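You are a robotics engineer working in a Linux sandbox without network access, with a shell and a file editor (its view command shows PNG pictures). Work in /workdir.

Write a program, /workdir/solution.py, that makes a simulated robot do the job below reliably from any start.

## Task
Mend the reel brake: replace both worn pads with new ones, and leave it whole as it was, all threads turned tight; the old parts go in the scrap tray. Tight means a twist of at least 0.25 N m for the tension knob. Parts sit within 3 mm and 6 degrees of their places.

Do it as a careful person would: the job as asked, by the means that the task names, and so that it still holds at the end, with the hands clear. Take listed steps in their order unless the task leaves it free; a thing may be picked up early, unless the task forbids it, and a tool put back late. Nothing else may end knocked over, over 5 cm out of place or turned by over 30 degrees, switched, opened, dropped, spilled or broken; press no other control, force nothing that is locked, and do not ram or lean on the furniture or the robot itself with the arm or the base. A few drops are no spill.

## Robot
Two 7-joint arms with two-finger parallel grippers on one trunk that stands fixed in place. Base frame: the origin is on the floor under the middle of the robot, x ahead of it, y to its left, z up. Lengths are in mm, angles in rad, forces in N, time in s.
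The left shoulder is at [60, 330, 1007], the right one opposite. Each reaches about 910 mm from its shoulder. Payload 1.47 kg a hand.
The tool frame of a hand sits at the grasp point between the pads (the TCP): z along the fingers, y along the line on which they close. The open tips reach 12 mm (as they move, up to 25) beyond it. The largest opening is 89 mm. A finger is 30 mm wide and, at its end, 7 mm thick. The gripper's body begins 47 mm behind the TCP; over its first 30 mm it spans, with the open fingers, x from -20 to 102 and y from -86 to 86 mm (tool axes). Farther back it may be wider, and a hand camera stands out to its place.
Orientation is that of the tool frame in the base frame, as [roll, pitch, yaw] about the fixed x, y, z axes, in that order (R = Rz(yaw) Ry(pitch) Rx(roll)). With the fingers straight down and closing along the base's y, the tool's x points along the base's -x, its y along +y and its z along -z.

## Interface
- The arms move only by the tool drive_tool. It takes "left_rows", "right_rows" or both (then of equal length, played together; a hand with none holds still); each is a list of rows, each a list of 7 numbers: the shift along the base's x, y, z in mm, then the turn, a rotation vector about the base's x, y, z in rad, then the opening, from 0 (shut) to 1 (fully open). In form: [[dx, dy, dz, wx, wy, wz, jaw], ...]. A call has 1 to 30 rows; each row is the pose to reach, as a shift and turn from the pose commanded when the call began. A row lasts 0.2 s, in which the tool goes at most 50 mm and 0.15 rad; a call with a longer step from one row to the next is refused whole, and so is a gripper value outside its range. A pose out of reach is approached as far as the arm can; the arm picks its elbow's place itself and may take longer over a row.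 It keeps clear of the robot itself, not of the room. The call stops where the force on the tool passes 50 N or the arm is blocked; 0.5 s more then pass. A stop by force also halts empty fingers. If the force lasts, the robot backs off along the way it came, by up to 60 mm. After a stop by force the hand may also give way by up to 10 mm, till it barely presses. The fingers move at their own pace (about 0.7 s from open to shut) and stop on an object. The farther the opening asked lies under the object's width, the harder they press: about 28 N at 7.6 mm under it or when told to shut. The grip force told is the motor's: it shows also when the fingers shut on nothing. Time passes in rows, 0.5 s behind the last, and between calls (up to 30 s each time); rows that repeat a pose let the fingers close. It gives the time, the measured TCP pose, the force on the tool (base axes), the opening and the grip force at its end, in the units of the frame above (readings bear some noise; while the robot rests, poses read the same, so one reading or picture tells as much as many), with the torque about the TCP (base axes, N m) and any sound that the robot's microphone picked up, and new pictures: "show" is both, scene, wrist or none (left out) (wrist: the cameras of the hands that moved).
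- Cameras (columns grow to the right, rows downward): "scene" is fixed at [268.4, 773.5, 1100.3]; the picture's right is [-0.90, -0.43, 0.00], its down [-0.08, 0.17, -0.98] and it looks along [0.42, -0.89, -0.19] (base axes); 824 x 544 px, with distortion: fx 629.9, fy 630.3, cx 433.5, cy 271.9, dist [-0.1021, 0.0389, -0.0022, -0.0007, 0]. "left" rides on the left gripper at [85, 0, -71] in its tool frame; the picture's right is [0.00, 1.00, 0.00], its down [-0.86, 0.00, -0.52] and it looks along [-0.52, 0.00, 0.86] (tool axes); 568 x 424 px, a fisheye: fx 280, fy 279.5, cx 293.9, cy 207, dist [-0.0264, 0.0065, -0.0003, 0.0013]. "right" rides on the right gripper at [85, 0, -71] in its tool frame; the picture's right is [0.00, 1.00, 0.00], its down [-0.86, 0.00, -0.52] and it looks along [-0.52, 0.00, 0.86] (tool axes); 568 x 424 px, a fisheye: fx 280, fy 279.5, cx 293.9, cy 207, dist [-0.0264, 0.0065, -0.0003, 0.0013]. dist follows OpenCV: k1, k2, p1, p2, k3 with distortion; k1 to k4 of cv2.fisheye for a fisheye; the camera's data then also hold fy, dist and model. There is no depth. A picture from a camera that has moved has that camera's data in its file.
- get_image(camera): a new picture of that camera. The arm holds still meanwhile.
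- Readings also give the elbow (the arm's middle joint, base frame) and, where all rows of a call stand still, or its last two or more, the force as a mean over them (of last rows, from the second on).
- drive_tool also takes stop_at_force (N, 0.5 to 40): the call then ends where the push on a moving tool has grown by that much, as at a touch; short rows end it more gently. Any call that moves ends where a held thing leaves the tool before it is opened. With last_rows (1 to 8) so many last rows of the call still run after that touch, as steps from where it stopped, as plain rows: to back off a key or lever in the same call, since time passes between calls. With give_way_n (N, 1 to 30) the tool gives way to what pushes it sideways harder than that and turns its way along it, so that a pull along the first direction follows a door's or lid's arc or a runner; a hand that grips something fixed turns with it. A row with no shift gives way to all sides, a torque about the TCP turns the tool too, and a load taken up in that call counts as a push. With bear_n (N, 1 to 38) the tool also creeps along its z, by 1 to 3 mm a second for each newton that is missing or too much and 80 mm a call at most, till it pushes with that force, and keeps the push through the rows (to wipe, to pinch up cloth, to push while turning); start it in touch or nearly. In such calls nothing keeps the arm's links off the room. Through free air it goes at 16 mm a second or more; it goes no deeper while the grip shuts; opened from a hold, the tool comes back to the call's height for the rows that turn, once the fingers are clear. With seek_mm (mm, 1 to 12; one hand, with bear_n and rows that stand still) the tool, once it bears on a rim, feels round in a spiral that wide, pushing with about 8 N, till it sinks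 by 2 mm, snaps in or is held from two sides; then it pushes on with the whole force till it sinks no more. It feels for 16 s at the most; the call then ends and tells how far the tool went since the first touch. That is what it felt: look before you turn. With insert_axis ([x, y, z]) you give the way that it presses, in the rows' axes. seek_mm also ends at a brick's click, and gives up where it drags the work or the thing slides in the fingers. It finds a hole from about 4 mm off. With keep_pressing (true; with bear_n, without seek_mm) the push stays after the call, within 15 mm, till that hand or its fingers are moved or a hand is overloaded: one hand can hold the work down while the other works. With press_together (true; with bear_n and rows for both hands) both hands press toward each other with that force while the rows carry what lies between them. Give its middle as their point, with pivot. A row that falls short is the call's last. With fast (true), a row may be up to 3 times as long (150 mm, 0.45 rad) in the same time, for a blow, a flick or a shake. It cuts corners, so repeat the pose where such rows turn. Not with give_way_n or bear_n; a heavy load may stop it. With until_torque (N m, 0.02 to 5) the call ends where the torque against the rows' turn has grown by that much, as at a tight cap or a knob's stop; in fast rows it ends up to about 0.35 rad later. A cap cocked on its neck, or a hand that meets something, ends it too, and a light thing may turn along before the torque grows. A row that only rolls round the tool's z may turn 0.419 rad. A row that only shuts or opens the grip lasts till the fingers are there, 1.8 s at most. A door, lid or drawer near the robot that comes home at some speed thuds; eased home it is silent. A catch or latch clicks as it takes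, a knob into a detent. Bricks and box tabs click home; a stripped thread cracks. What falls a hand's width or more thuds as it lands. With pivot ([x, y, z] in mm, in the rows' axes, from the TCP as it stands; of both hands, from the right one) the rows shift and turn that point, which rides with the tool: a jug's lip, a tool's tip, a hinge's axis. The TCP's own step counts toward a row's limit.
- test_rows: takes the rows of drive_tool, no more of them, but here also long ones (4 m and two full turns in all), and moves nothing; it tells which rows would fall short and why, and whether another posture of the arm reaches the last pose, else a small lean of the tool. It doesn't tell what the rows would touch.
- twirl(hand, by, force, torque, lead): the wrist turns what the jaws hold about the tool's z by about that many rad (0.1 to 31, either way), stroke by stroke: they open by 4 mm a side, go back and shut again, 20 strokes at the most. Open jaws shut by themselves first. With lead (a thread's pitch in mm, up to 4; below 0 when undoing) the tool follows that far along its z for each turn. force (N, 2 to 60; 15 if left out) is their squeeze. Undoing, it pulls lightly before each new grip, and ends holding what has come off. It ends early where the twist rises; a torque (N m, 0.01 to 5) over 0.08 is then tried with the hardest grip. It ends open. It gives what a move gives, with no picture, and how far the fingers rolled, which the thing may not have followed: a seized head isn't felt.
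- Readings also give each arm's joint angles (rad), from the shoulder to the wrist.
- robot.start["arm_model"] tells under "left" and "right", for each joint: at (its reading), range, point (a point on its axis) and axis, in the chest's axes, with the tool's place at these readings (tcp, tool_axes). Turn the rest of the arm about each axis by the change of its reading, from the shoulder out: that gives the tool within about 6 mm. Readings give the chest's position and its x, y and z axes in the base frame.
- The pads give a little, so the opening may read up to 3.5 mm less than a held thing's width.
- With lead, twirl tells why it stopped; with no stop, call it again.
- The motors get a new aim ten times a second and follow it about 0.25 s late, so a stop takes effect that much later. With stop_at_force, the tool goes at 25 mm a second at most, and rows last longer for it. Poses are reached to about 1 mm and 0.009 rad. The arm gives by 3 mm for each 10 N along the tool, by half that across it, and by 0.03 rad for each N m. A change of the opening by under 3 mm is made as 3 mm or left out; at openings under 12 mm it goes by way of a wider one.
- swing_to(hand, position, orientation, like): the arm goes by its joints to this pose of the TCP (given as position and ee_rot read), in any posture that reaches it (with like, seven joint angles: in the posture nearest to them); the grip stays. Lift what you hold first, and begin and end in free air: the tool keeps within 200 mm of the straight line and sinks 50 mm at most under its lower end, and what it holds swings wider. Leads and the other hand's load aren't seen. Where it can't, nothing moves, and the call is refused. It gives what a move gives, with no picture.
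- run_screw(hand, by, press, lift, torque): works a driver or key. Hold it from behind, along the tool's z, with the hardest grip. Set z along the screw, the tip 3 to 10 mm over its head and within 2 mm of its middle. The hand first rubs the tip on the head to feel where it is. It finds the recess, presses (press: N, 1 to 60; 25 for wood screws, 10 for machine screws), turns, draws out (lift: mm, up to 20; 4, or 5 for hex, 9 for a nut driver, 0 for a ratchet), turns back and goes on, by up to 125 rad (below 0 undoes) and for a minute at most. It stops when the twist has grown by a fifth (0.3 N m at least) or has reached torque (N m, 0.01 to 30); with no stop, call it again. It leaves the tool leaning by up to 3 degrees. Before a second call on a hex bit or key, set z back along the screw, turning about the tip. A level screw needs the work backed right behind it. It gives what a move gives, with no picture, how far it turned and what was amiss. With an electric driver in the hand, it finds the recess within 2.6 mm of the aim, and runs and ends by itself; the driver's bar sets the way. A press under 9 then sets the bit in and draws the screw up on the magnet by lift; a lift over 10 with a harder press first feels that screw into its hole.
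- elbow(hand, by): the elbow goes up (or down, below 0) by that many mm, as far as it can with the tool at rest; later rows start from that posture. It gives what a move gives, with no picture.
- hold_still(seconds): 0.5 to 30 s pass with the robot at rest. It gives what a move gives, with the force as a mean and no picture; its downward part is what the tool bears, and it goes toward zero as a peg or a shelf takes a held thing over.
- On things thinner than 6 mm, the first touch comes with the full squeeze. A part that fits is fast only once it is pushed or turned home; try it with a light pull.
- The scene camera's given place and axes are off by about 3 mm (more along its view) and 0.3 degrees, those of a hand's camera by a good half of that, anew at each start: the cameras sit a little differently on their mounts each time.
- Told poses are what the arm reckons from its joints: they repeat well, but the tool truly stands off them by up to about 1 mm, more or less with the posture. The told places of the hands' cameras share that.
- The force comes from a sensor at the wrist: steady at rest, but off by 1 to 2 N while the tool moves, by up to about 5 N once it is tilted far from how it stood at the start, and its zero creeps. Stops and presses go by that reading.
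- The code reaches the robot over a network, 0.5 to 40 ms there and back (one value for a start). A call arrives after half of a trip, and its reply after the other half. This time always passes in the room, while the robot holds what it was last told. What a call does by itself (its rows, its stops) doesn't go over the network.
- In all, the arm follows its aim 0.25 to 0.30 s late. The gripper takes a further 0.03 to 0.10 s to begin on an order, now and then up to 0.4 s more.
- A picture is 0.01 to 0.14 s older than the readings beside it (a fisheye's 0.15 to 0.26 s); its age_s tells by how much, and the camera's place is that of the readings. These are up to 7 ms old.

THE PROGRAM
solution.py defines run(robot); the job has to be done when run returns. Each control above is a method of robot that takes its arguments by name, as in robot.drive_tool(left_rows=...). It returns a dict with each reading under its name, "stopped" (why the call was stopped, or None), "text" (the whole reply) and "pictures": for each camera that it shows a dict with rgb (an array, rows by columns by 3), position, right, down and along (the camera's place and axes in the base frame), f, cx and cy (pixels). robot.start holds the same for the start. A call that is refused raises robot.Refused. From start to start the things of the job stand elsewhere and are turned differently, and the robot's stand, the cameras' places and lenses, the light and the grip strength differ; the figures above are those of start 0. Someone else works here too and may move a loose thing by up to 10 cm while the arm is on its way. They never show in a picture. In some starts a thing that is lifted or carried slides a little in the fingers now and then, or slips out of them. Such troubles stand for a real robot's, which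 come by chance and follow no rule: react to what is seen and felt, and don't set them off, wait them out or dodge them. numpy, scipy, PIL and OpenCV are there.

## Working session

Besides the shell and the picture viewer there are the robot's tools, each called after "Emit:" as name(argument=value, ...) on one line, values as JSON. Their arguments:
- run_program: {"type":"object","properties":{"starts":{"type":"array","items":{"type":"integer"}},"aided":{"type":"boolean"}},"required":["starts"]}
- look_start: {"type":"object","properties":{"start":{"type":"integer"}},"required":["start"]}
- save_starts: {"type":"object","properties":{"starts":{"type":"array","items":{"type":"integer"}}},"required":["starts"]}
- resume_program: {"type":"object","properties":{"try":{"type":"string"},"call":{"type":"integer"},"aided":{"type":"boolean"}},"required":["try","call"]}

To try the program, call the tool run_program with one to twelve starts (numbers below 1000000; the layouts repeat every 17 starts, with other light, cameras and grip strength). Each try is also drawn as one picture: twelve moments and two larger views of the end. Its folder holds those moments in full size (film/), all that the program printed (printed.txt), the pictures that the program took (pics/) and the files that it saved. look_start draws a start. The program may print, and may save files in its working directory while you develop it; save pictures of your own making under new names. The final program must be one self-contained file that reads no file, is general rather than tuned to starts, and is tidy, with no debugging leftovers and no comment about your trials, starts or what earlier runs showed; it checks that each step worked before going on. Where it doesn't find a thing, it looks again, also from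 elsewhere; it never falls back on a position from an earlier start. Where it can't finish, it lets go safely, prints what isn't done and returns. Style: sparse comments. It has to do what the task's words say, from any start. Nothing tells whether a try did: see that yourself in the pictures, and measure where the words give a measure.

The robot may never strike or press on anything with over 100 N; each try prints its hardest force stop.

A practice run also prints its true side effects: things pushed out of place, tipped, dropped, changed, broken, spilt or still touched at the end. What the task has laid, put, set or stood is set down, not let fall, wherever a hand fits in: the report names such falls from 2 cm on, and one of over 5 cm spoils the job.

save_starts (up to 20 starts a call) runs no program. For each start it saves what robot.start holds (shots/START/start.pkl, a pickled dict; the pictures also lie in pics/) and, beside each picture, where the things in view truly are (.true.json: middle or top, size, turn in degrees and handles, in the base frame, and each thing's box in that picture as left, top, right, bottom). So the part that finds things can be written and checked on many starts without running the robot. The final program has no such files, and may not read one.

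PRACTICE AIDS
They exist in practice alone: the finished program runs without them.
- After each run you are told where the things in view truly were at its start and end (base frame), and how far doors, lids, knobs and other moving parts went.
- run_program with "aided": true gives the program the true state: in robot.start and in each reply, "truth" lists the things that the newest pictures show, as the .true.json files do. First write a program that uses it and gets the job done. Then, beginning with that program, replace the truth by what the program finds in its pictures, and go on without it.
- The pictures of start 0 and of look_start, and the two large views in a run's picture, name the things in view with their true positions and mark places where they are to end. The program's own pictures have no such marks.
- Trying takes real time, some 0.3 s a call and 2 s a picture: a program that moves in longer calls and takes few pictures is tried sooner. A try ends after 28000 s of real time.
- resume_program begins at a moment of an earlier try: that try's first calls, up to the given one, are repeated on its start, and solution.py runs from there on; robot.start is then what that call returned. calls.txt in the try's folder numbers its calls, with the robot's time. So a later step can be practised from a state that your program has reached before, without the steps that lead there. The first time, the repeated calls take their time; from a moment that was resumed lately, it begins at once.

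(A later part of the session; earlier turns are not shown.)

View /workdir/pics/m_scene_0.png

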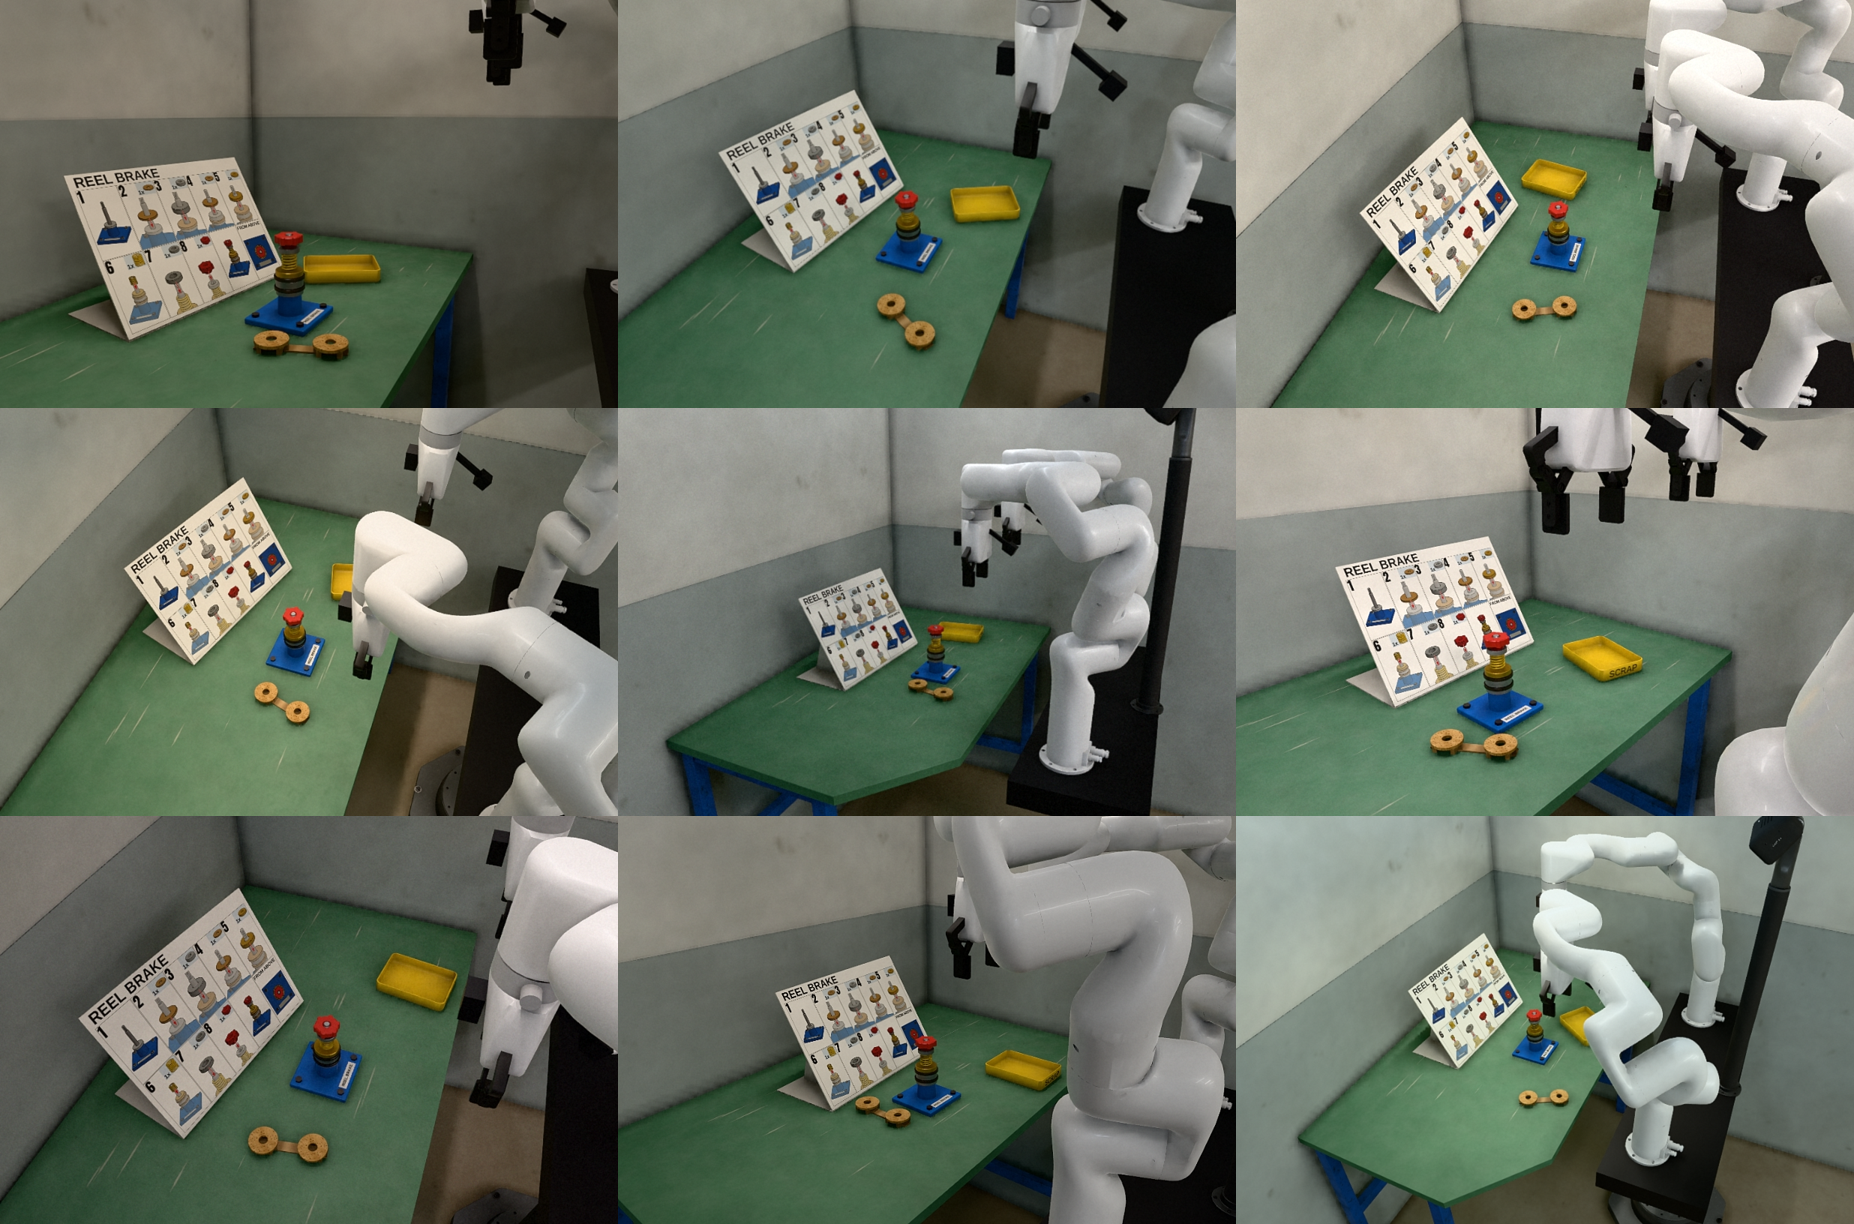

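View /workdir/pics/m_scene_1.png

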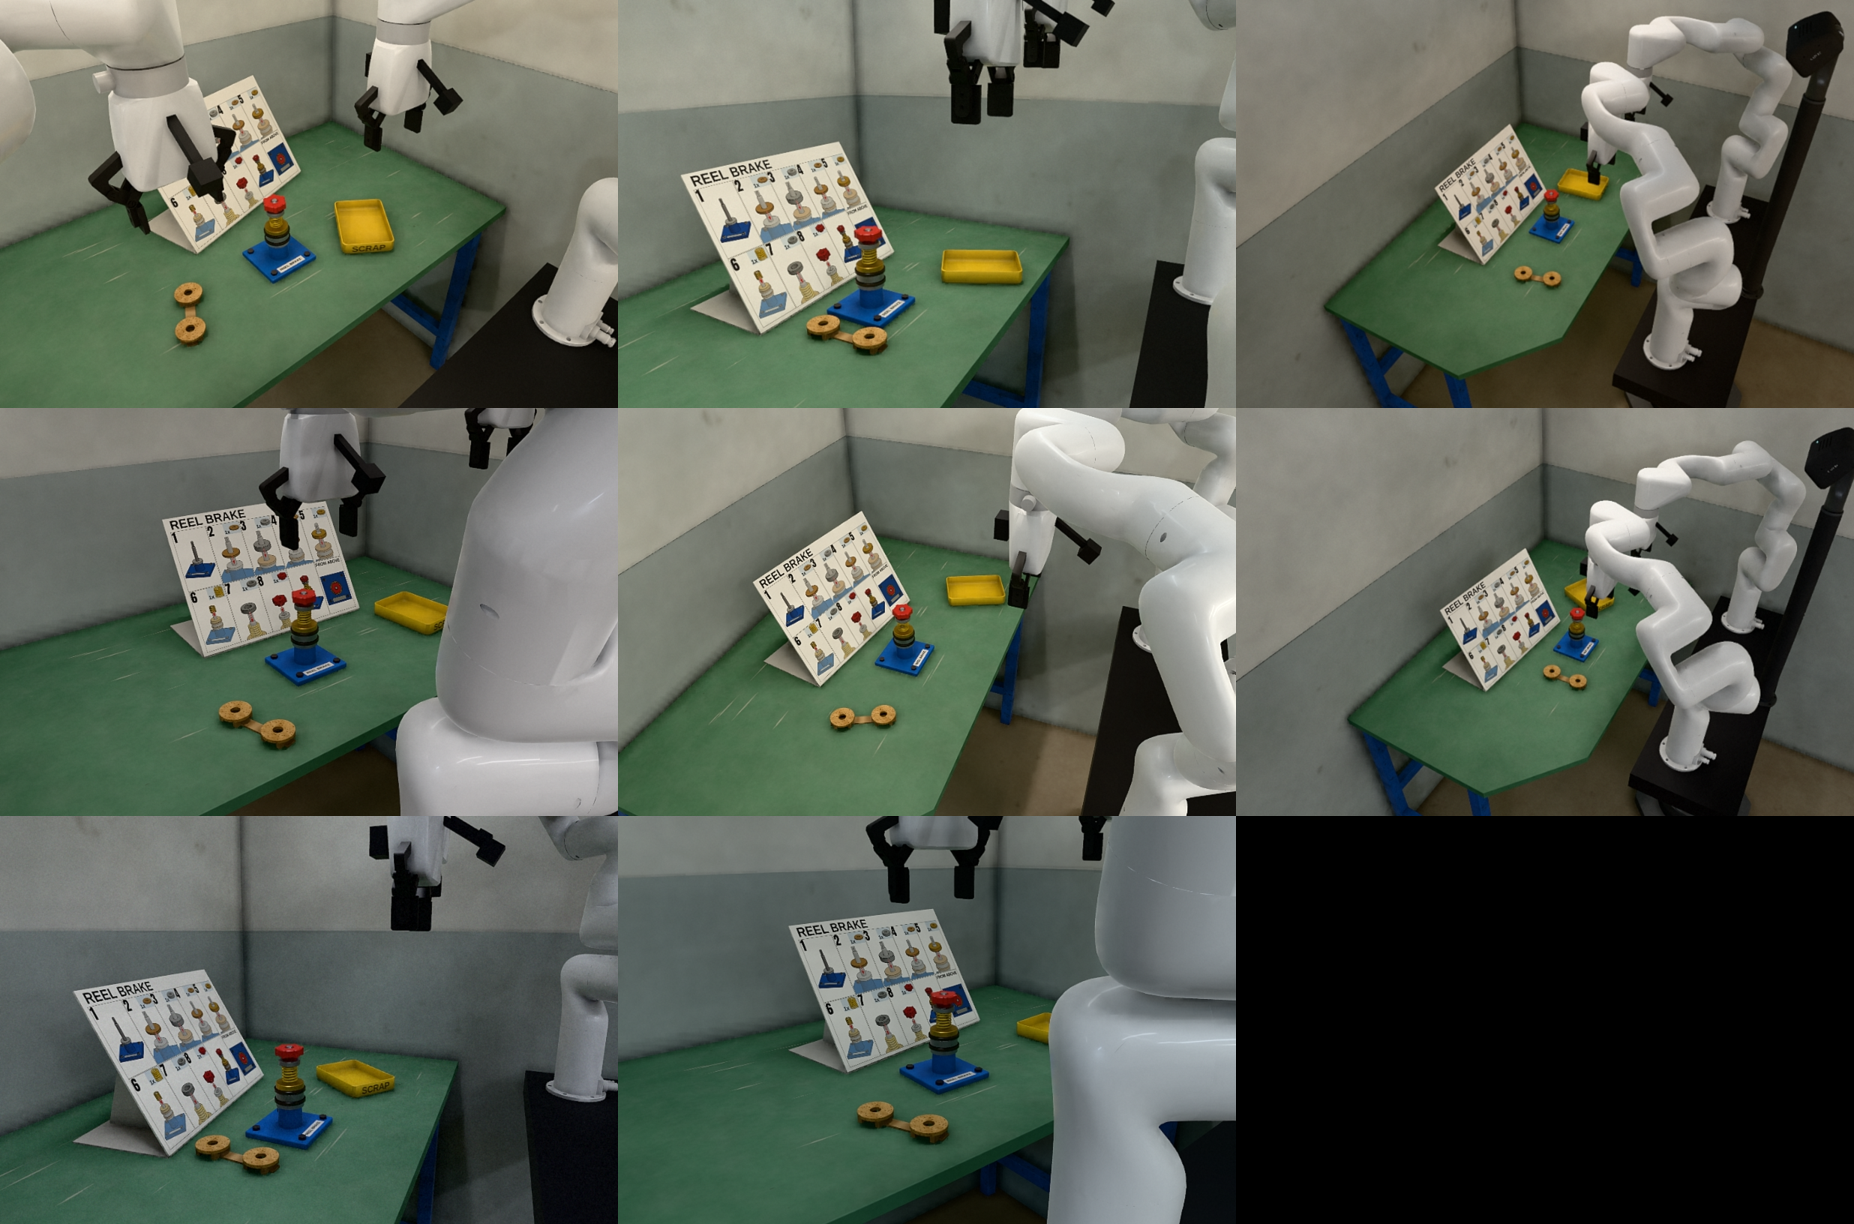

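View /workdir/pics/m_left_0.png

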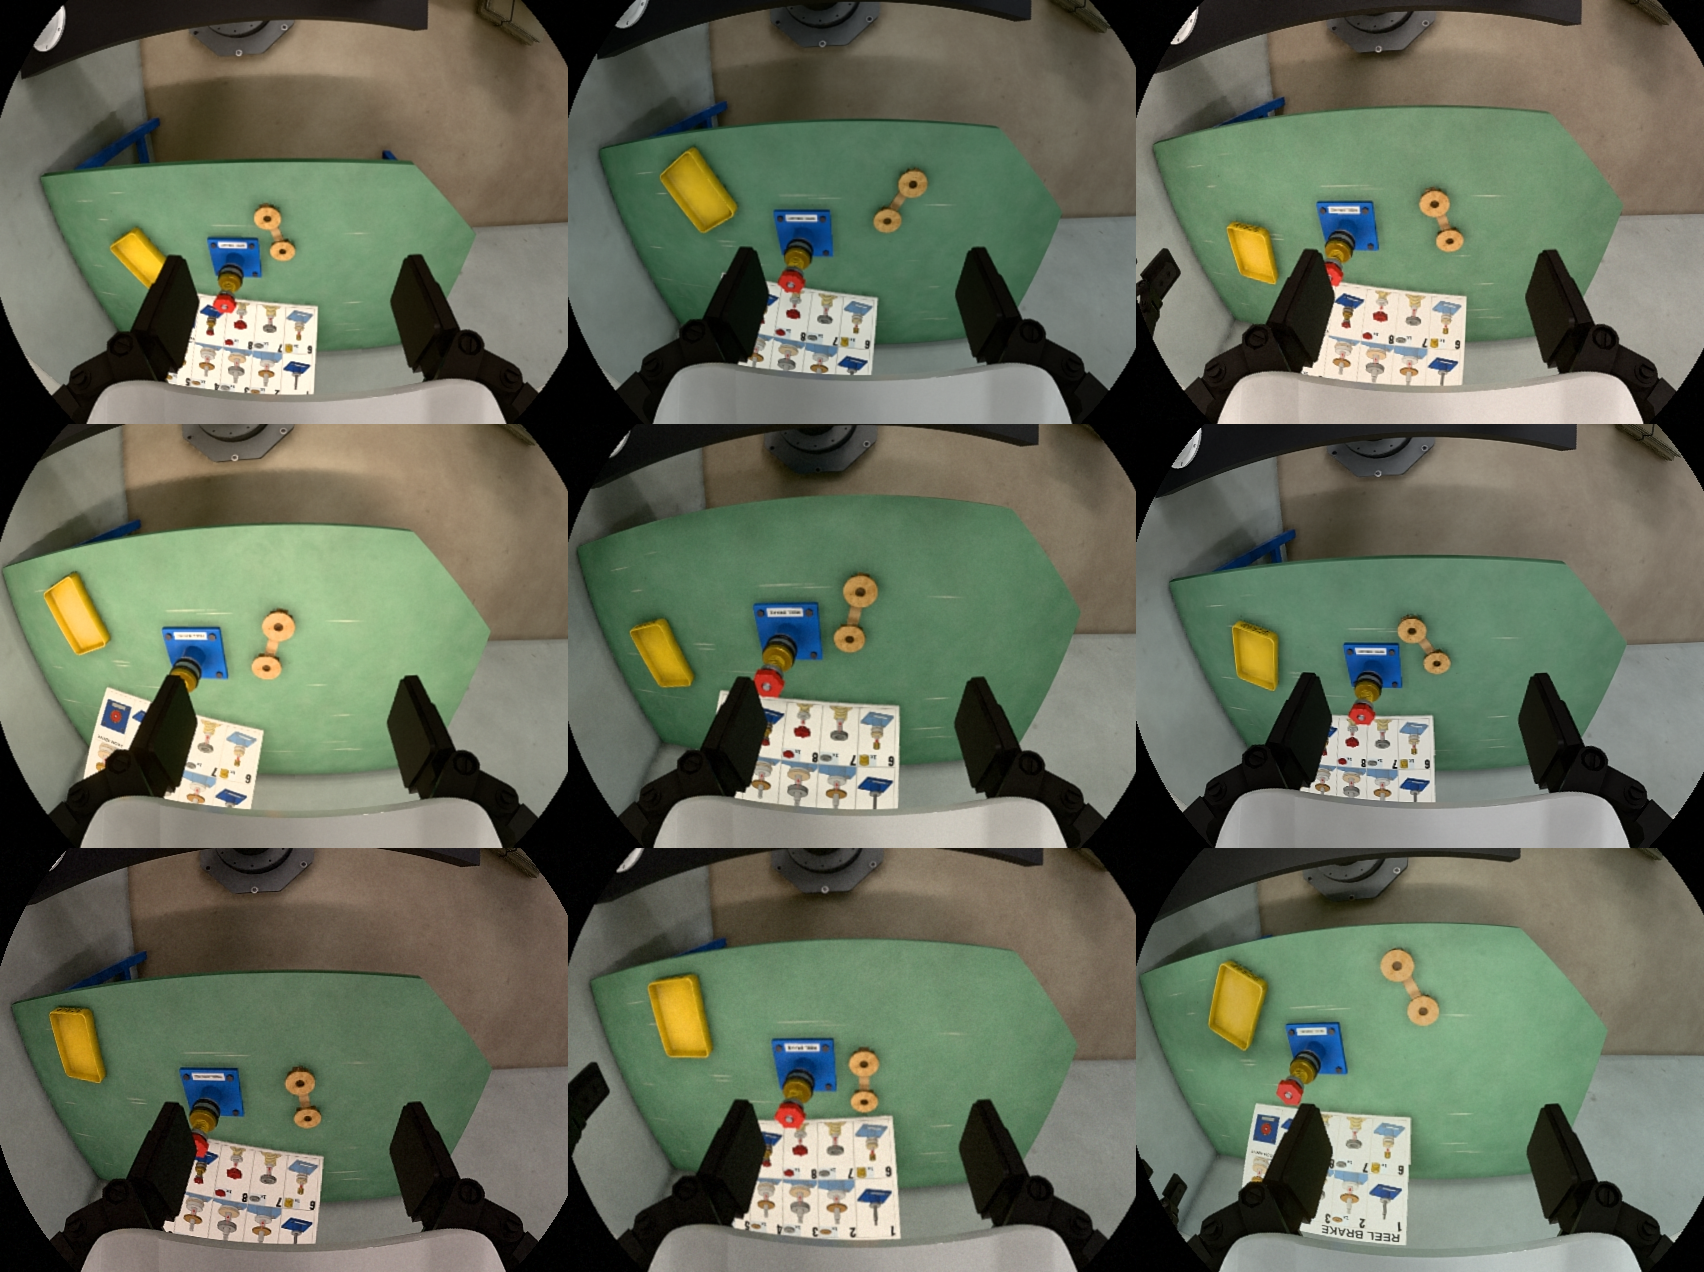

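```bash
cd /workdir; python3 -c "
from PIL import Image
a=Image.open('shots/5/pics/000_scene.png').crop((100,150,450,480)).resize((1400,1320),Image.LANCZOS)
a.save('pics/z.png')
"
```

```text
(no output)
```

View /workdir/pics/z.png

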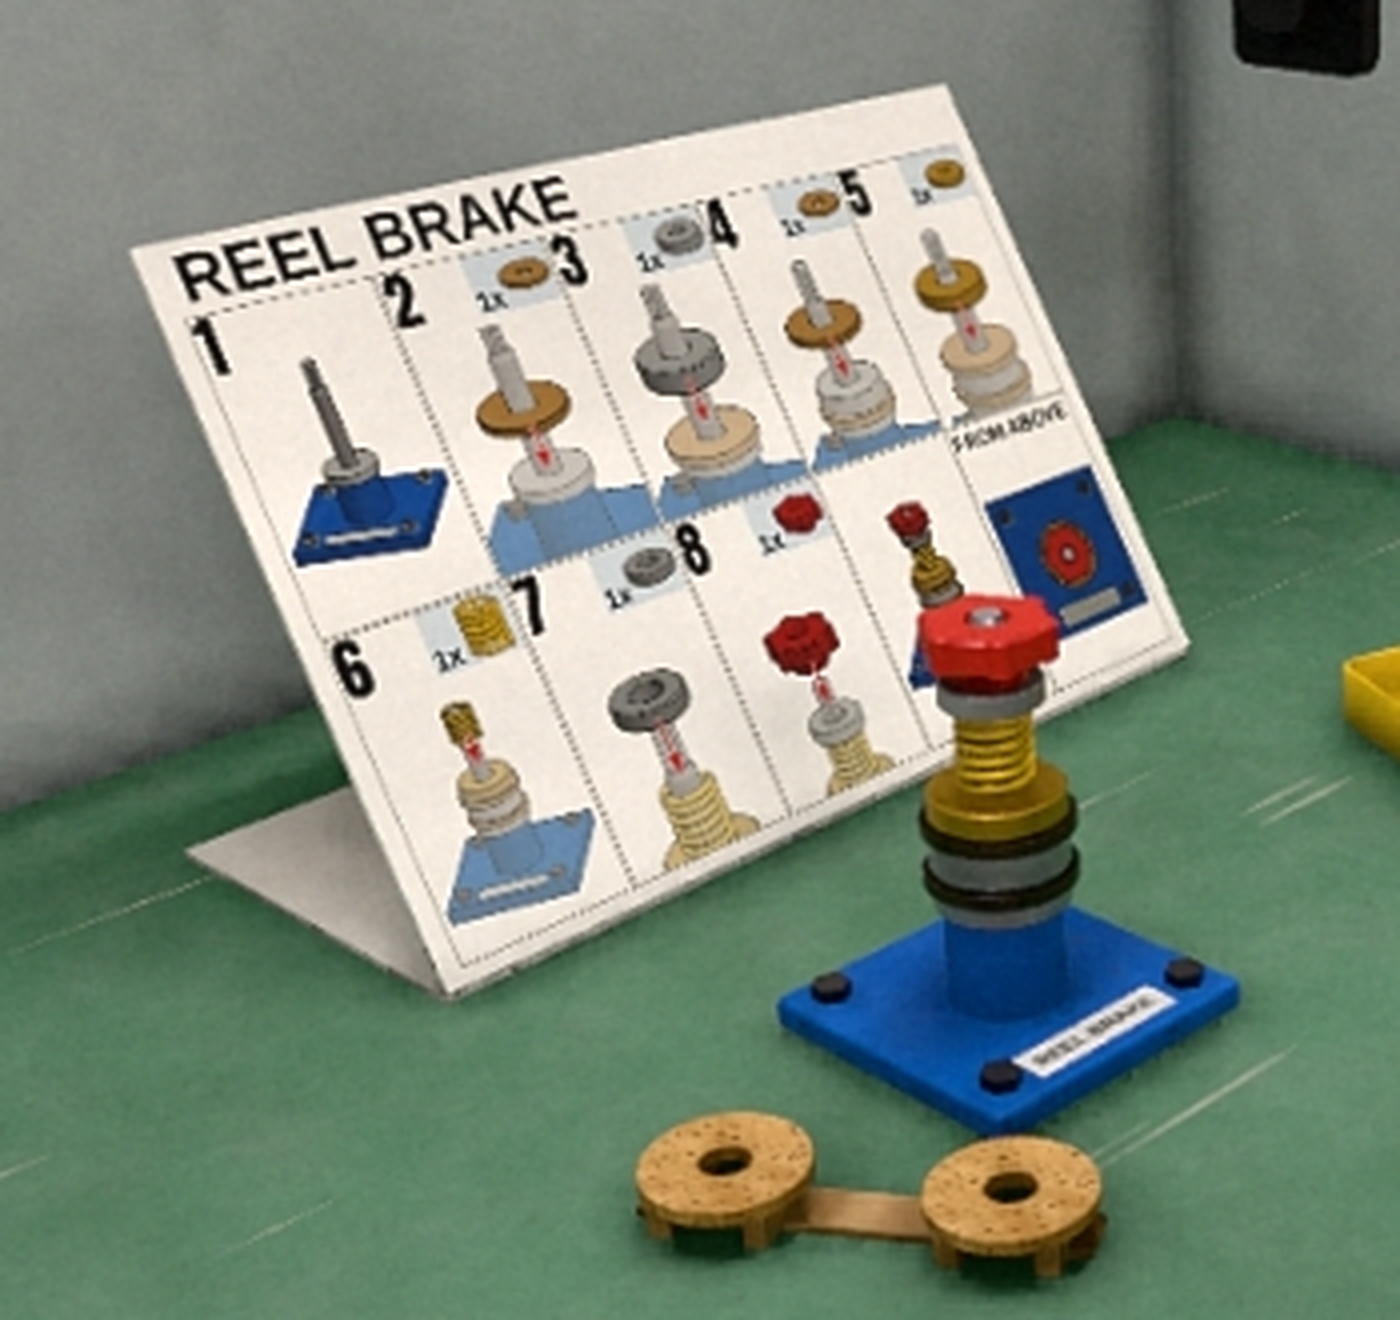

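```bash
mkdir -p /workdir/dev; cd /workdir; cat > dev/base.py <<'EOF'
import numpy as np, cv2, pickle, time
from scipy.spatial.transform import Rotation as Rot
np.set_printoptions(precision=2, suppress=True, linewidth=160)

def tool_rot(yaw=0.0, tilt=0.0):
    return Rot.from_euler('z', yaw) * Rot.from_euler('y', -tilt) * Rot.from_matrix(np.diag([-1., 1, -1]))

class Arm:
    def __init__(s, robot, side):
        s.robot, s.side, s.jaw = robot, side, 1.0
        s.take(robot.start)
    def take(s, r):
        s.r = r
        s.p = np.array(r[s.side + '_position'], float)
        s.R = Rot.from_euler('xyz', r[s.side + '_ee_rot'])
        s.f = np.array(r[s.side + '_force'], float)
        s.open = r[s.side + '_opening']
        return r
    def rows(s, rows, **k):
        return s.take(s.robot.drive_tool(**{s.side + '_rows': [[float(v) for v in r] for r in rows]}, **k))
    def go(s, p=None, R=None, jaw=None, step=40., hold=0, **k):
        d = np.zeros(3) if p is None else np.array(p, float) - s.p
        w = np.zeros(3) if R is None else (R * s.R.inv()).as_rotvec()
        if jaw is not None: s.jaw = jaw
        n = int(max(1, np.ceil(np.linalg.norm(d) / step), np.ceil(np.linalg.norm(w) / 0.14)))
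        rows = [[*(d * (i + 1) / n), *(w * (i + 1) / n), s.jaw] for i in range(n)]
        rows += [rows[-1]] * hold
        return s.rows(rows, **k)
    def by(s, d, **k):
        return s.go(s.p + np.array(d, float), **k)
    def say(s, tag=''):
        r = s.r
        print(tag, s.side, 't', r['time'], 'p', s.p, 'rot', r[s.side + '_ee_rot'], 'f', s.f, 'm', r[s.side + '_moment'], 'open', s.open, 'grip', r[s.side + '_grip_force'], 'stopped', r['stopped'])

def truth(r, name):
    return [t for t in r.get('truth', []) if t['name'] == name]
EOF
cat > dev/e1.py <<'EOF'

def run(robot):
    L = Arm(robot, 'left')
    print(robot.start.keys())
    print(robot.start['truth'])
    c = np.array(truth(robot.start, 'tension knob')[0]['centre'])
    L.go(c + [0, 0, 90], tool_rot(0, 0), show='both'); L.say('above')
    print(L.r['text'])
    L.go(c + [0, 0, 15], tool_rot(0, 0), hold=2, show='both'); L.say('at')
    L.go(jaw=0.0, show='both'); L.say('grip')
    print(L.r['text'])
    for i in range(3):
        r = L.take(robot.twirl(hand='left', by=-6.28, force=30, lead=-1.5))
        print(r['text'])
        r = robot.get_image(camera='scene')
        print(truth(r, 'tension knob'))
EOF
cat dev/base.py dev/e1.py > solution.py
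```

```text
(no output)
```

Emit:
run_program(starts=[5], aided=true)

```text
start 5: the program ran to its end; ended at 108 s after 9 calls; force stops 0; side effects: none; picture: runs/002_start5/film.png
truly, at the start (base frame, mm): brake pad middle [532.0, 169.0, 755.0], turned -58.0 degrees; brake disc middle [630.0, 80.0, 811.0], turned -90.0 degrees; brake pad middle [612.0, 219.0, 755.0], turned -58.0 degrees; pressure plate middle [630.0, 80.0, 829.0], turned -90.0 degrees; coil spring middle [630.0, 80.0, 850.0], turned -90.0 degrees; spring collar middle [630.0, 80.0, 870.0], turned -90.0 degrees; tension knob middle [630.0, 80.0, 886.0], turned -90.0 degrees; worn pad middle [630.0, 80.0, 801.0], turned -90.0 degrees; worn pad middle [630.0, 80.0, 821.0], turned -90.0 degrees; scrap tray top [607.0, -221.0, 744.0], turned -109.0 degrees
truly, at the end (base frame, mm): brake pad middle [532.0, 169.0, 755.0], turned -58.0 degrees; brake disc middle [630.0, 80.0, 811.0], turned -90.0 degrees; brake pad middle [612.0, 219.0, 755.0], turned -58.0 degrees; pressure plate middle [630.0, 80.0, 829.0], turned -90.0 degrees; coil spring middle [630.0, 80.0, 850.0], turned -90.0 degrees; spring collar middle [630.0, 80.0, 870.0], turned -90.0 degrees; tension knob middle [630.0, 80.0, 891.0], turned -91.0 degrees; worn pad middle [630.0, 80.0, 801.0], turned -90.0 degrees; worn pad middle [630.0, 80.0, 821.0], turned -90.0 degrees; scrap tray top [607.0, -221.0, 744.0], turned -109.0 degrees; pad rest middle [572.0, 194.0, 746.0], turned -58.0 degrees; reel brake leaflet middle [899.0, 6.0, 873.0], turned -87.0 degrees; scrap tray middle [607.0, -221.0, 755.0], turned -109.0 degrees
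 [220.9, 181.9, 1210.1]
right_position: [368.6, -131.1, 1153.2]
right_ee_rot: [-3.14, -0.002, 3.142]
right_force: [-0.1, 0.1, 0.1]
right_mean force: [0.05, 0.13, 0.04]
right_moment: [-0.02, -0.01, 0.0]
right_opening: 88.9
right_grip_force: 0.0
right_joint angles: [0.894, -0.344, -0.246, 1.838, -0.082, 1.641, -2.487]
right_elbow: [37.9, -378.0, 1300.1]
chest position: [-0.1, 0.2, 1007.1]
chest axes: [[1.0, 0.0, 0.0], [0.0, 1.0, 0.0], [0.0, 0.0, 1.0]]
fingers rolled: -6.283
strokes: 3
[{'name': 'tension knob', 'centre': [630.0, 80.0, 888.0], 'size': [50.0, 44.0, 22.0], 'yaw': -90.0, 'tilt': 0, 'foot_top_z': [877.0, 899.0]}]
time: 69.9
left_position: [630.3, 80.6, 905.9]
left_ee_rot: [-3.127, -0.005, -0.009]
left_force: [0.1, 0.0, -0.2]
left_mean force: [-0.1, 0.16, -0.28]
left_moment: [0.01, 0.0, 0.0]
left_opening: 73.1
left_grip_force: 0.0
left_joint angles: [0.679, 0.6, -0.356, 1.422, 0.201, 1.155, 0.29]
left_elbow: [231.9, 215.1, 1220.9]
right_position: [368.6, -131.1, 1153.2]
right_ee_rot: [-3.14, -0.002, 3.142]
right_force: [0.2, 0.3, 0.0]
right_mean force: [0.13, 0.21, -0.13]
right_moment: [-0.04, 0.03, 0.0]
right_opening: 88.9
right_grip_force: 0.0
right_joint angles: [0.894, -0.344, -0.246, 1.838, -0.082, 1.641, -2.487]
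right_elbow: [37.9, -378.0, 1300.1]
chest position: [-0.1, 0.2, 1007.1]
chest axes: [[1.0, 0.0, 0.0], [0.0, 1.0, 0.0], [0.0, 0.0, 1.0]]
fingers rolled: -6.283
strokes: 4
[{'name': 'tension knob', 'centre': [630.0, 80.0, 889.0], 'size': [50.0, 44.0, 22.0], 'yaw': -91.0, 'tilt': 0, 'foot_top_z': [878.0, 900.0]}]
time: 108.4
left_position: [629.3, 80.6, 908.0]
left_ee_rot: [-3.127, -0.002, -0.012]
left_force: [-0.1, -0.1, -0.2]
left_mean force: [-0.08, -0.02, -0.22]
left_moment: [0.01, -0.02, -0.01]
left_opening: 73.4
left_grip_force: 0.1
left_joint angles: [0.541, 0.576, -0.166, 1.422, 0.084, 1.154, 0.354]
left_elbow: [239.0, 233.1, 1224.1]
right_position: [368.6, -131.1, 1153.2]
right_ee_rot: [-3.14, -0.002, 3.142]
right_force: [0.3, 0.2, -0.3]
right_mean force: [0.21, 0.23, -0.13]
right_moment: [-0.02, 0.05, 0.01]
right_opening: 88.9
right_grip_force: 0.1
right_joint angles: [0.894, -0.344, -0.246, 1.838, -0.082, 1.641, -2.487]
right_elbow: [37.9, -378.0, 1300.1]
chest position: [-0.1, 0.2, 1007.1]
chest axes: [[1.0, 0.0, 0.0], [0.0, 1.0, 0.0], [0.0, 0.0, 1.0]]
fingers rolled: -6.283
strokes: 4
[{'name': 'tension knob', 'centre': [630.0, 80.0, 891.0], 'size': [50.0, 44.0, 22.0], 'yaw': -91.0, 'tilt': 0, 'foot_top_z': [880.0, 902.0]}]
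```

```bash
cd /workdir; ls runs/002_start5 runs/002_start5/pics; cat runs/002_start5/calls.txt | cut -c1-250; grep -v '^right_\|^chest' runs/002_start5/printed.txt | cut -c1-400 | head -60; cat > dev/mont.py <<'EOF'
import sys
from PIL import Image, ImageDraw
def mont(files, out='/workdir/pics/z.png', cols=3, scale=1.0, crop=None):
    ims=[Image.open(f).convert('RGB') for f in files]
    if crop: ims=[i.crop(crop) for i in ims]
    ims=[i.resize((int(i.width*scale),int(i.height*scale)),Image.LANCZOS) for i in ims]
    w=max(i.width for i in ims); h=max(i.height for i in ims)
    cols=min(cols,len(ims))
    M=Image.new('RGB',(w*cols,h*((len(ims)+cols-1)//cols)))
    for k,i in enumerate(ims):
        ImageDraw.Draw(i).text((3,3),'/'.join(files[k].split('/')[-3:]),fill=(255,255,0))
        M.paste(i,((k%cols)*w,(k//cols)*h))
    M.save(out)
if __name__=='__main__':
    a=sys.argv[1:]; k={}
    while a[0].startswith('-'):
        o=a.pop(0); v=a.pop(0)
        if o=='-c': k['cols']=int(v)
        if o=='-s': k['scale']=float(v)
        if o=='-o': k['out']=v
        if o=='-r': k['crop']=tuple(map(int,v.split(',')))
    mont(a,**k)
EOF
python3 dev/mont.py -c 3 runs/002_start5/pics/*left.png
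```

```text
runs/002_start5:
calls.txt
film
film.png
pics
printed.txt
solution.py

runs/002_start5/pics:
000_left.json
000_left.png
000_right.json
000_right.png
000_scene.json
000_scene.png
001_left.json
001_left.png
001_scene.json
001_scene.png
002_left.json
002_left.png
002_scene.json
002_scene.png
003_left.json
003_left.png
003_scene.json
003_scene.png
006_scene.json
006_scene.png
009_scene.json
009_scene.png
012_scene.json
012_scene.png
1 3.4 s drive_tool
2 5.6 s drive_tool
3 7.2 s drive_tool
4 32.3 s twirl
5 32.3 s get_image
6 69.9 s twirl
7 69.9 s get_image
8 108.4 s twirl
9 108.4 s get_image
dict_keys(['stopped', 'text', 'time', 'left_position', 'left_ee_rot', 'left_force', 'left_moment', 'left_opening', 'left_grip_force', 'left_joint angles', 'left_elbow', 'right_position', 'right_ee_rot', 'right_force', 'right_moment', 'right_opening', 'right_grip_force', 'right_joint angles', 'right_elbow', 'chest position', 'chest axes', 'truth', 'pictures', 'arm_model'])
[{'name': 'brake pad', 'centre': [532.0, 169.0, 755.0], 'size': [56.0, 56.0, 6.0], 'yaw': -58.0, 'tilt': 0, 'foot_top_z': [752.0, 758.0]}, {'name': 'brake disc', 'centre': [630.0, 80.0, 811.0], 'size': [50.0, 50.0, 14.0], 'yaw': -90.0, 'tilt': 0, 'foot_top_z': [804.0, 818.0]}, {'name': 'brake pad', 'centre': [612.0, 219.0, 755.0], 'size': [56.0, 56.0, 6.0], 'yaw': -58.0, 'tilt': 0, 'foot_top_z': [
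above left t 3.4 p [629.9  80.7 976.9] rot [-3.14, -0.002, 3.141] f [-0.1 -0.1 -0.4] m [0.01, -0.02, 0.0] open 88.9 grip 0.1 stopped None
time: 3.4
left_position: [629.9, 80.7, 976.9]
left_ee_rot: [-3.14, -0.002, 3.141]
left_force: [-0.1, -0.1, -0.4]
left_moment: [0.01, -0.02, 0.0]
left_opening: 88.9
left_grip_force: 0.1
left_joint angles: [0.791, 0.599, -0.562, 1.271, 0.316, 1.358, -2.899]
left_elbow: [222.1, 206.0, 1224.0]
left joints allow a turn about the tool's z of: [0.175, -6.283]
at left t 5.6 p [630.4  79.6 900.9] rot [3.141, 0.006, -3.138] f [-0.1  0.1  0.1] m [-0.01, -0.02, 0.01] open 88.9 grip 0.1 stopped None
grip left t 7.2 p [630.4  80.8 900.3] rot [3.139, 0.004, -3.136] f [-1.   3.4  0.8] m [-0.27, -0.03, 0.09] open 50.0 grip 24.8 stopped None
time: 7.2
left_position: [630.4, 80.8, 900.3]
left_ee_rot: [3.139, 0.004, -3.136]
left_force: [-1.0, 3.4, 0.8]
left_mean force: [-0.46, 1.78, 0.41]
left_moment: [-0.27, -0.03, 0.09]
left_opening: 50.0
left_grip_force: 24.8
left_joint angles: [0.792, 0.635, -0.52, 1.431, 0.323, 1.159, -2.909]
left_elbow: [225.9, 198.1, 1216.0]
left joints allow a turn about the tool's z of: [0.175, -6.283]
time: 32.3
left_position: [630.4, 80.8, 902.9]
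left_ee_rot: [-3.138, -0.004, -0.005]
left_force: [0.3, 0.0, -0.3]
left_mean force: [0.05, -0.08, -0.19]
left_moment: [0.01, 0.03, -0.01]
left_opening: 73.1
left_grip_force: 0.1
left_joint angles: [0.894, 0.677, -0.675, 1.421, 0.431, 1.194, 0.162]
left_elbow: [220.9, 181.9, 1210.1]
fingers rolled: -6.283
strokes: 3
[{'name': 'tension knob', 'centre': [630.0, 80.0, 888.0], 'size': [50.0, 44.0, 22.0], 'yaw': -90.0, 'tilt': 0, 'foot_top_z': [877.0, 899.0]}]
time: 69.9
left_position: [630.3, 80.6, 905.9]
left_ee_rot: [-3.127, -0.005, -0.009]
left_force: [0.1, 0.0, -0.2]
left_mean force: [-0.1, 0.16, -0.28]
left_moment: [0.01, 0.0, 0.0]
left_opening: 73.1
left_grip_force: 0.0
left_joint angles: [0.679, 0.6, -0.356, 1.422, 0.201, 1.155, 0.29]
left_elbow: [231.9, 215.1, 1220.9]
fingers rolled: -6.283
strokes: 4
[{'name': 'tension knob', 'centre': [630.0, 80.0, 889.0], 'size': [50.0, 44.0, 22.0], 'yaw': -91.0, 'tilt': 0, 'foot_top_z': [878.0, 900.0]}]
time: 108.4
left_position: [629.3, 80.6, 908.0]
left_ee_rot: [-3.127, -0.002, -0.012]
left_force: [-0.1, -0.1, -0.2]
left_mean force: [-0.08, -0.02, -0.22]
left_moment: [0.01, -0.02, -0.01]
left_opening: 73.4
left_grip_force: 0.1
```

View /workdir/pics/z.png

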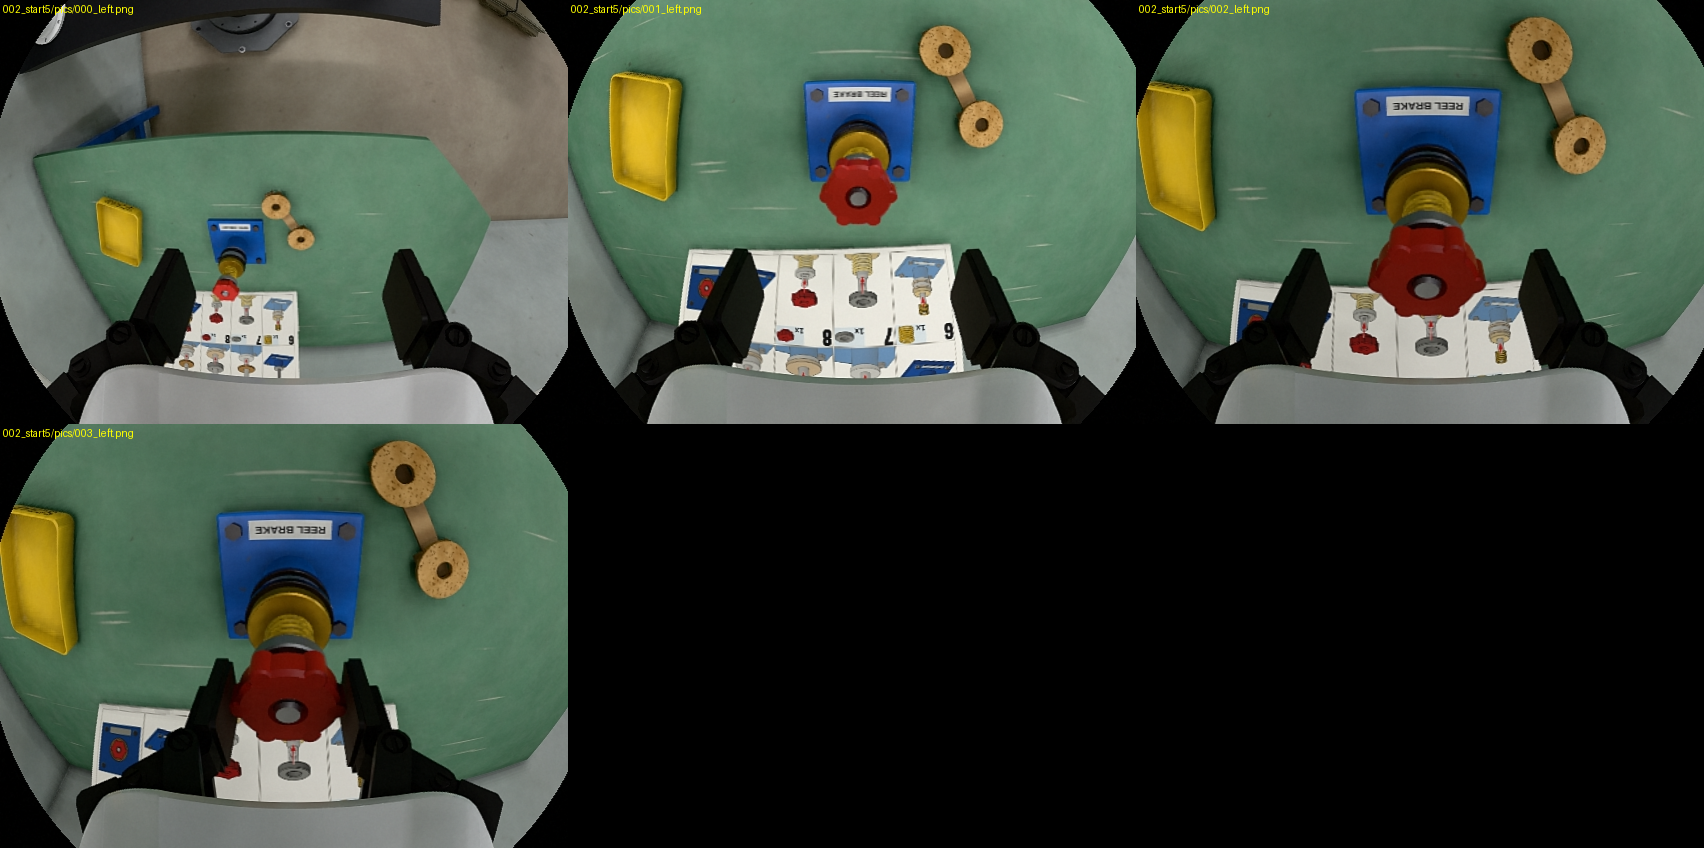

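```bash
cd /workdir; cat > dev/e2.py <<'EOF'

def run(robot):
    L = Arm(robot, 'left')
    r = robot.get_image(camera='scene')
    c = np.array(truth(r, 'tension knob')[0]['centre'])
    L.go(c + [0, 0, 13], jaw=0.8, hold=1); L.say('at')
    def roll(a, dz, jaw, **k):
        n = int(np.ceil(abs(a) / 0.4))
        return L.rows([[0, 0, dz * (i + 1) / n, 0, 0, a * (i + 1) / n, jaw] for i in range(n)], **k)
    q7 = L.r['left_joint angles'][6]
    roll(0.5, 0, 0.8); print(q7, L.r['left_joint angles'][6])
    sgn = np.sign(L.r['left_joint angles'][6] - q7)
    # go to the clockwise end
    a = -0.5 - np.pi * 2 / 3
    roll(a, 0, 0.8); L.say('wound'); print(L.r['left_joint angles'])
    for i in range(14):
        t0 = time.time()
        L.go(jaw=0.0); L.say('grip')
        roll(np.pi * 5 / 3, 1.5 * 5 / 6, 0.0, show='scene'); L.say('turned'); print(L.r['left_joint angles'][6], truth(L.r, 'tension knob'), truth(L.r, 'spring collar'))
        L.rows([[0, 0, 2, 0, 0, 0, 0]] * 3); L.say('pull')
        if L.f[2] > -3:
            break
        L.rows([[0, 0, -2, 0, 0, 0, 0]])
        L.go(jaw=0.8)
        roll(-np.pi * 5 / 3, 0, 0.8)
        print('real', time.time() - t0)
    L.jaw = 0
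    L.by([0, 0, 40], show='both'); L.say('up'); print(truth(L.r, 'tension knob'), truth(L.r, 'spring collar'))
EOF
cat dev/base.py dev/e2.py > solution.py
```

```text
(no output)
```

Emit:
resume_program(try="002_start5", call=9, aided=true)

```text
start 5: the program ran to its end; ended at 120 s after 8 calls; force stops 0; side effects: none; picture: runs/003_start5/film.png
truly, at the start (base frame, mm): brake pad middle [532.0, 169.0, 755.0], turned -58.0 degrees; brake disc middle [630.0, 80.0, 811.0], turned -90.0 degrees; brake pad middle [612.0, 219.0, 755.0], turned -58.0 degrees; pressure plate middle [630.0, 80.0, 829.0], turned -90.0 degrees; coil spring middle [630.0, 80.0, 850.0], turned -90.0 degrees; spring collar middle [630.0, 80.0, 870.0], turned -90.0 degrees; tension knob middle [630.0, 80.0, 886.0], turned -90.0 degrees; worn pad middle [630.0, 80.0, 801.0], turned -90.0 degrees; worn pad middle [630.0, 80.0, 821.0], turned -90.0 degrees; scrap tray top [607.0, -221.0, 744.0], turned -109.0 degrees
truly, at the end (base frame, mm): brake pad middle [532.0, 169.0, 755.0], turned -58.0 degrees; brake disc middle [630.0, 80.0, 811.0], turned -90.0 degrees; brake pad middle [612.0, 219.0, 755.0], turned -58.0 degrees; pressure plate middle [630.0, 80.0, 829.0], turned -90.0 degrees; coil spring middle [630.0, 80.0, 850.0], turned -90.0 degrees; spring collar middle [630.0, 80.0, 870.0], turned -90.0 degrees; tension knob middle [630.0, 80.0, 892.0], turned -151.0 degrees; worn pad middle [630.0, 80.0, 801.0], turned -90.0 degrees; worn pad middle [630.0, 80.0, 821.0], turned -90.0 degrees; scrap tray top [607.0, -221.0, 744.0], turned -109.0 degrees; pad rest middle [572.0, 194.0, 746.0], turned -58.0 degrees; reel brake leaflet middle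 [899.0, 6.0, 873.0], turned -87.0 degrees; scrap tray middle [607.0, -221.0, 755.0], turned -109.0 degrees
at left t 109.5 p [630.1  79.8 903.9] rot [-3.128, -0.002, -0.014] f [-0.1 -0.1 -0.2] m [0.01, -0.02, 0.0] open 70.6 grip 0.0 stopped None
0.354 0.826
wound left t 112.5 p [630.2  80.1 903.8] rot [-3.129, -0.004, -2.108] f [ 0.3  0.  -0.2] m [0.0, 0.01, -0.01] open 70.6 grip 0.0 stopped None
[0.239, 0.576, 0.23, 1.447, -0.133, 1.122, -1.62]
grip left t 114.2 p [629.4  80.3 904.5] rot [-3.131, -0.002, -2.108] f [-3.4  1.9  2. ] m [0.03, 0.0, -0.01] open 49.7 grip 27.5 stopped None
turned left t 117.8 p [629.9  80.8 906.5] rot [-3.122, -0.005, 3.136] f [-1.2  2.9  1.5] m [-0.1, 0.12, -0.03] open 50.0 grip 27.8 stopped None
3.061 [{'name': 'tension knob', 'centre': [630.0, 80.0, 892.0], 'size': [50.0, 44.0, 22.0], 'yaw': -151.0, 'tilt': 0, 'foot_top_z': [881.0, 904.0]}] [{'name': 'spring collar', 'centre': [630.0, 80.0, 870.0], 'size': [38.0, 38.0, 9.0], 'yaw': -90.0, 'tilt': 0, 'foot_top_z': [866.0, 875.0]}]
pull left t 119.0 p [629.9  80.8 906.5] rot [-3.122, -0.002, 3.136] f [ 1.   2.8 -1.1] m [-0.2, -0.04, 0.0] open 50.0 grip 28.0 stopped None
up left t 120.2 p [630.1  79.1 947.4] rot [-3.128, -0.004, 3.131] f [-0.1 -0.3 -0.5] m [0.05, -0.02, -0.01] open 0.0 grip 19.5 stopped stopped in row 1 (left hand): the held thing left the tool; the commanded pose is now the measured one
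[{'name': 'tension knob', 'centre': [630.0, 80.0, 892.0], 'size': [50.0, 44.0, 22.0], 'yaw': -151.0, 'tilt': 0, 'foot_top_z': [881.0, 903.0]}] [{'name': 'spring collar', 'centre': [630.0, 80.0, 870.0], 'size': [38.0, 38.0, 9.0], 'yaw': -90.0, 'tilt': 0, 'foot_top_z': [866.0, 875.0]}]
```

```bash
cd /workdir; ls runs
```

```text
002_start5
003_start5
```

```bash
cd /workdir; cat > dev/e2.py <<'EOF'

def run(robot):
    L = Arm(robot, 'left')
    r = robot.get_image(camera='scene')
    c = np.array(truth(r, 'tension knob')[0]['centre'])
    L.go(c + [0, 0, 10], jaw=0.8, hold=1); L.say('at')
    def roll(a, dz, jaw, **k):
        n = int(np.ceil(abs(a) / 0.4))
        return L.rows([[0, 0, dz * (i + 1) / n, 0, 0, a * (i + 1) / n, jaw] for i in range(n)], **k)
    roll(-np.pi * 2 / 3, 0, 0.8); L.say('wound'); print(L.r['left_joint angles'])
    for i in range(18):
        t0 = time.time()
        L.go(jaw=0.0); L.say('grip')
        roll(np.pi * 4 / 3, 1.5 * 4 / 6, 0.0); L.say('turned'); print(L.r['left_joint angles'])
        z0 = L.p[2]
        L.rows([[0, 0, 3, 0, 0, 0, 0], [0, 0, 6, 0, 0, 0, 0]]); L.say('pull')
        if L.p[2] - z0 > 4 and L.f[2] > -3:
            break
        L.rows([[0, 0, -6, 0, 0, 0, 0]])
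        L.go(jaw=0.8)
        roll(-np.pi * 4 / 3, 0, 0.8, show='scene'); print(truth(L.r, 'tension knob'))
        print('real', time.time() - t0)
    L.jaw = 0
    L.by([0, 0, 40], show='both', stop_at_force=8); L.say('up'); print(truth(L.r, 'tension knob'), truth(L.r, 'spring collar'))
EOF
cat dev/base.py dev/e2.py > solution.py
```

```text
(no output)
```

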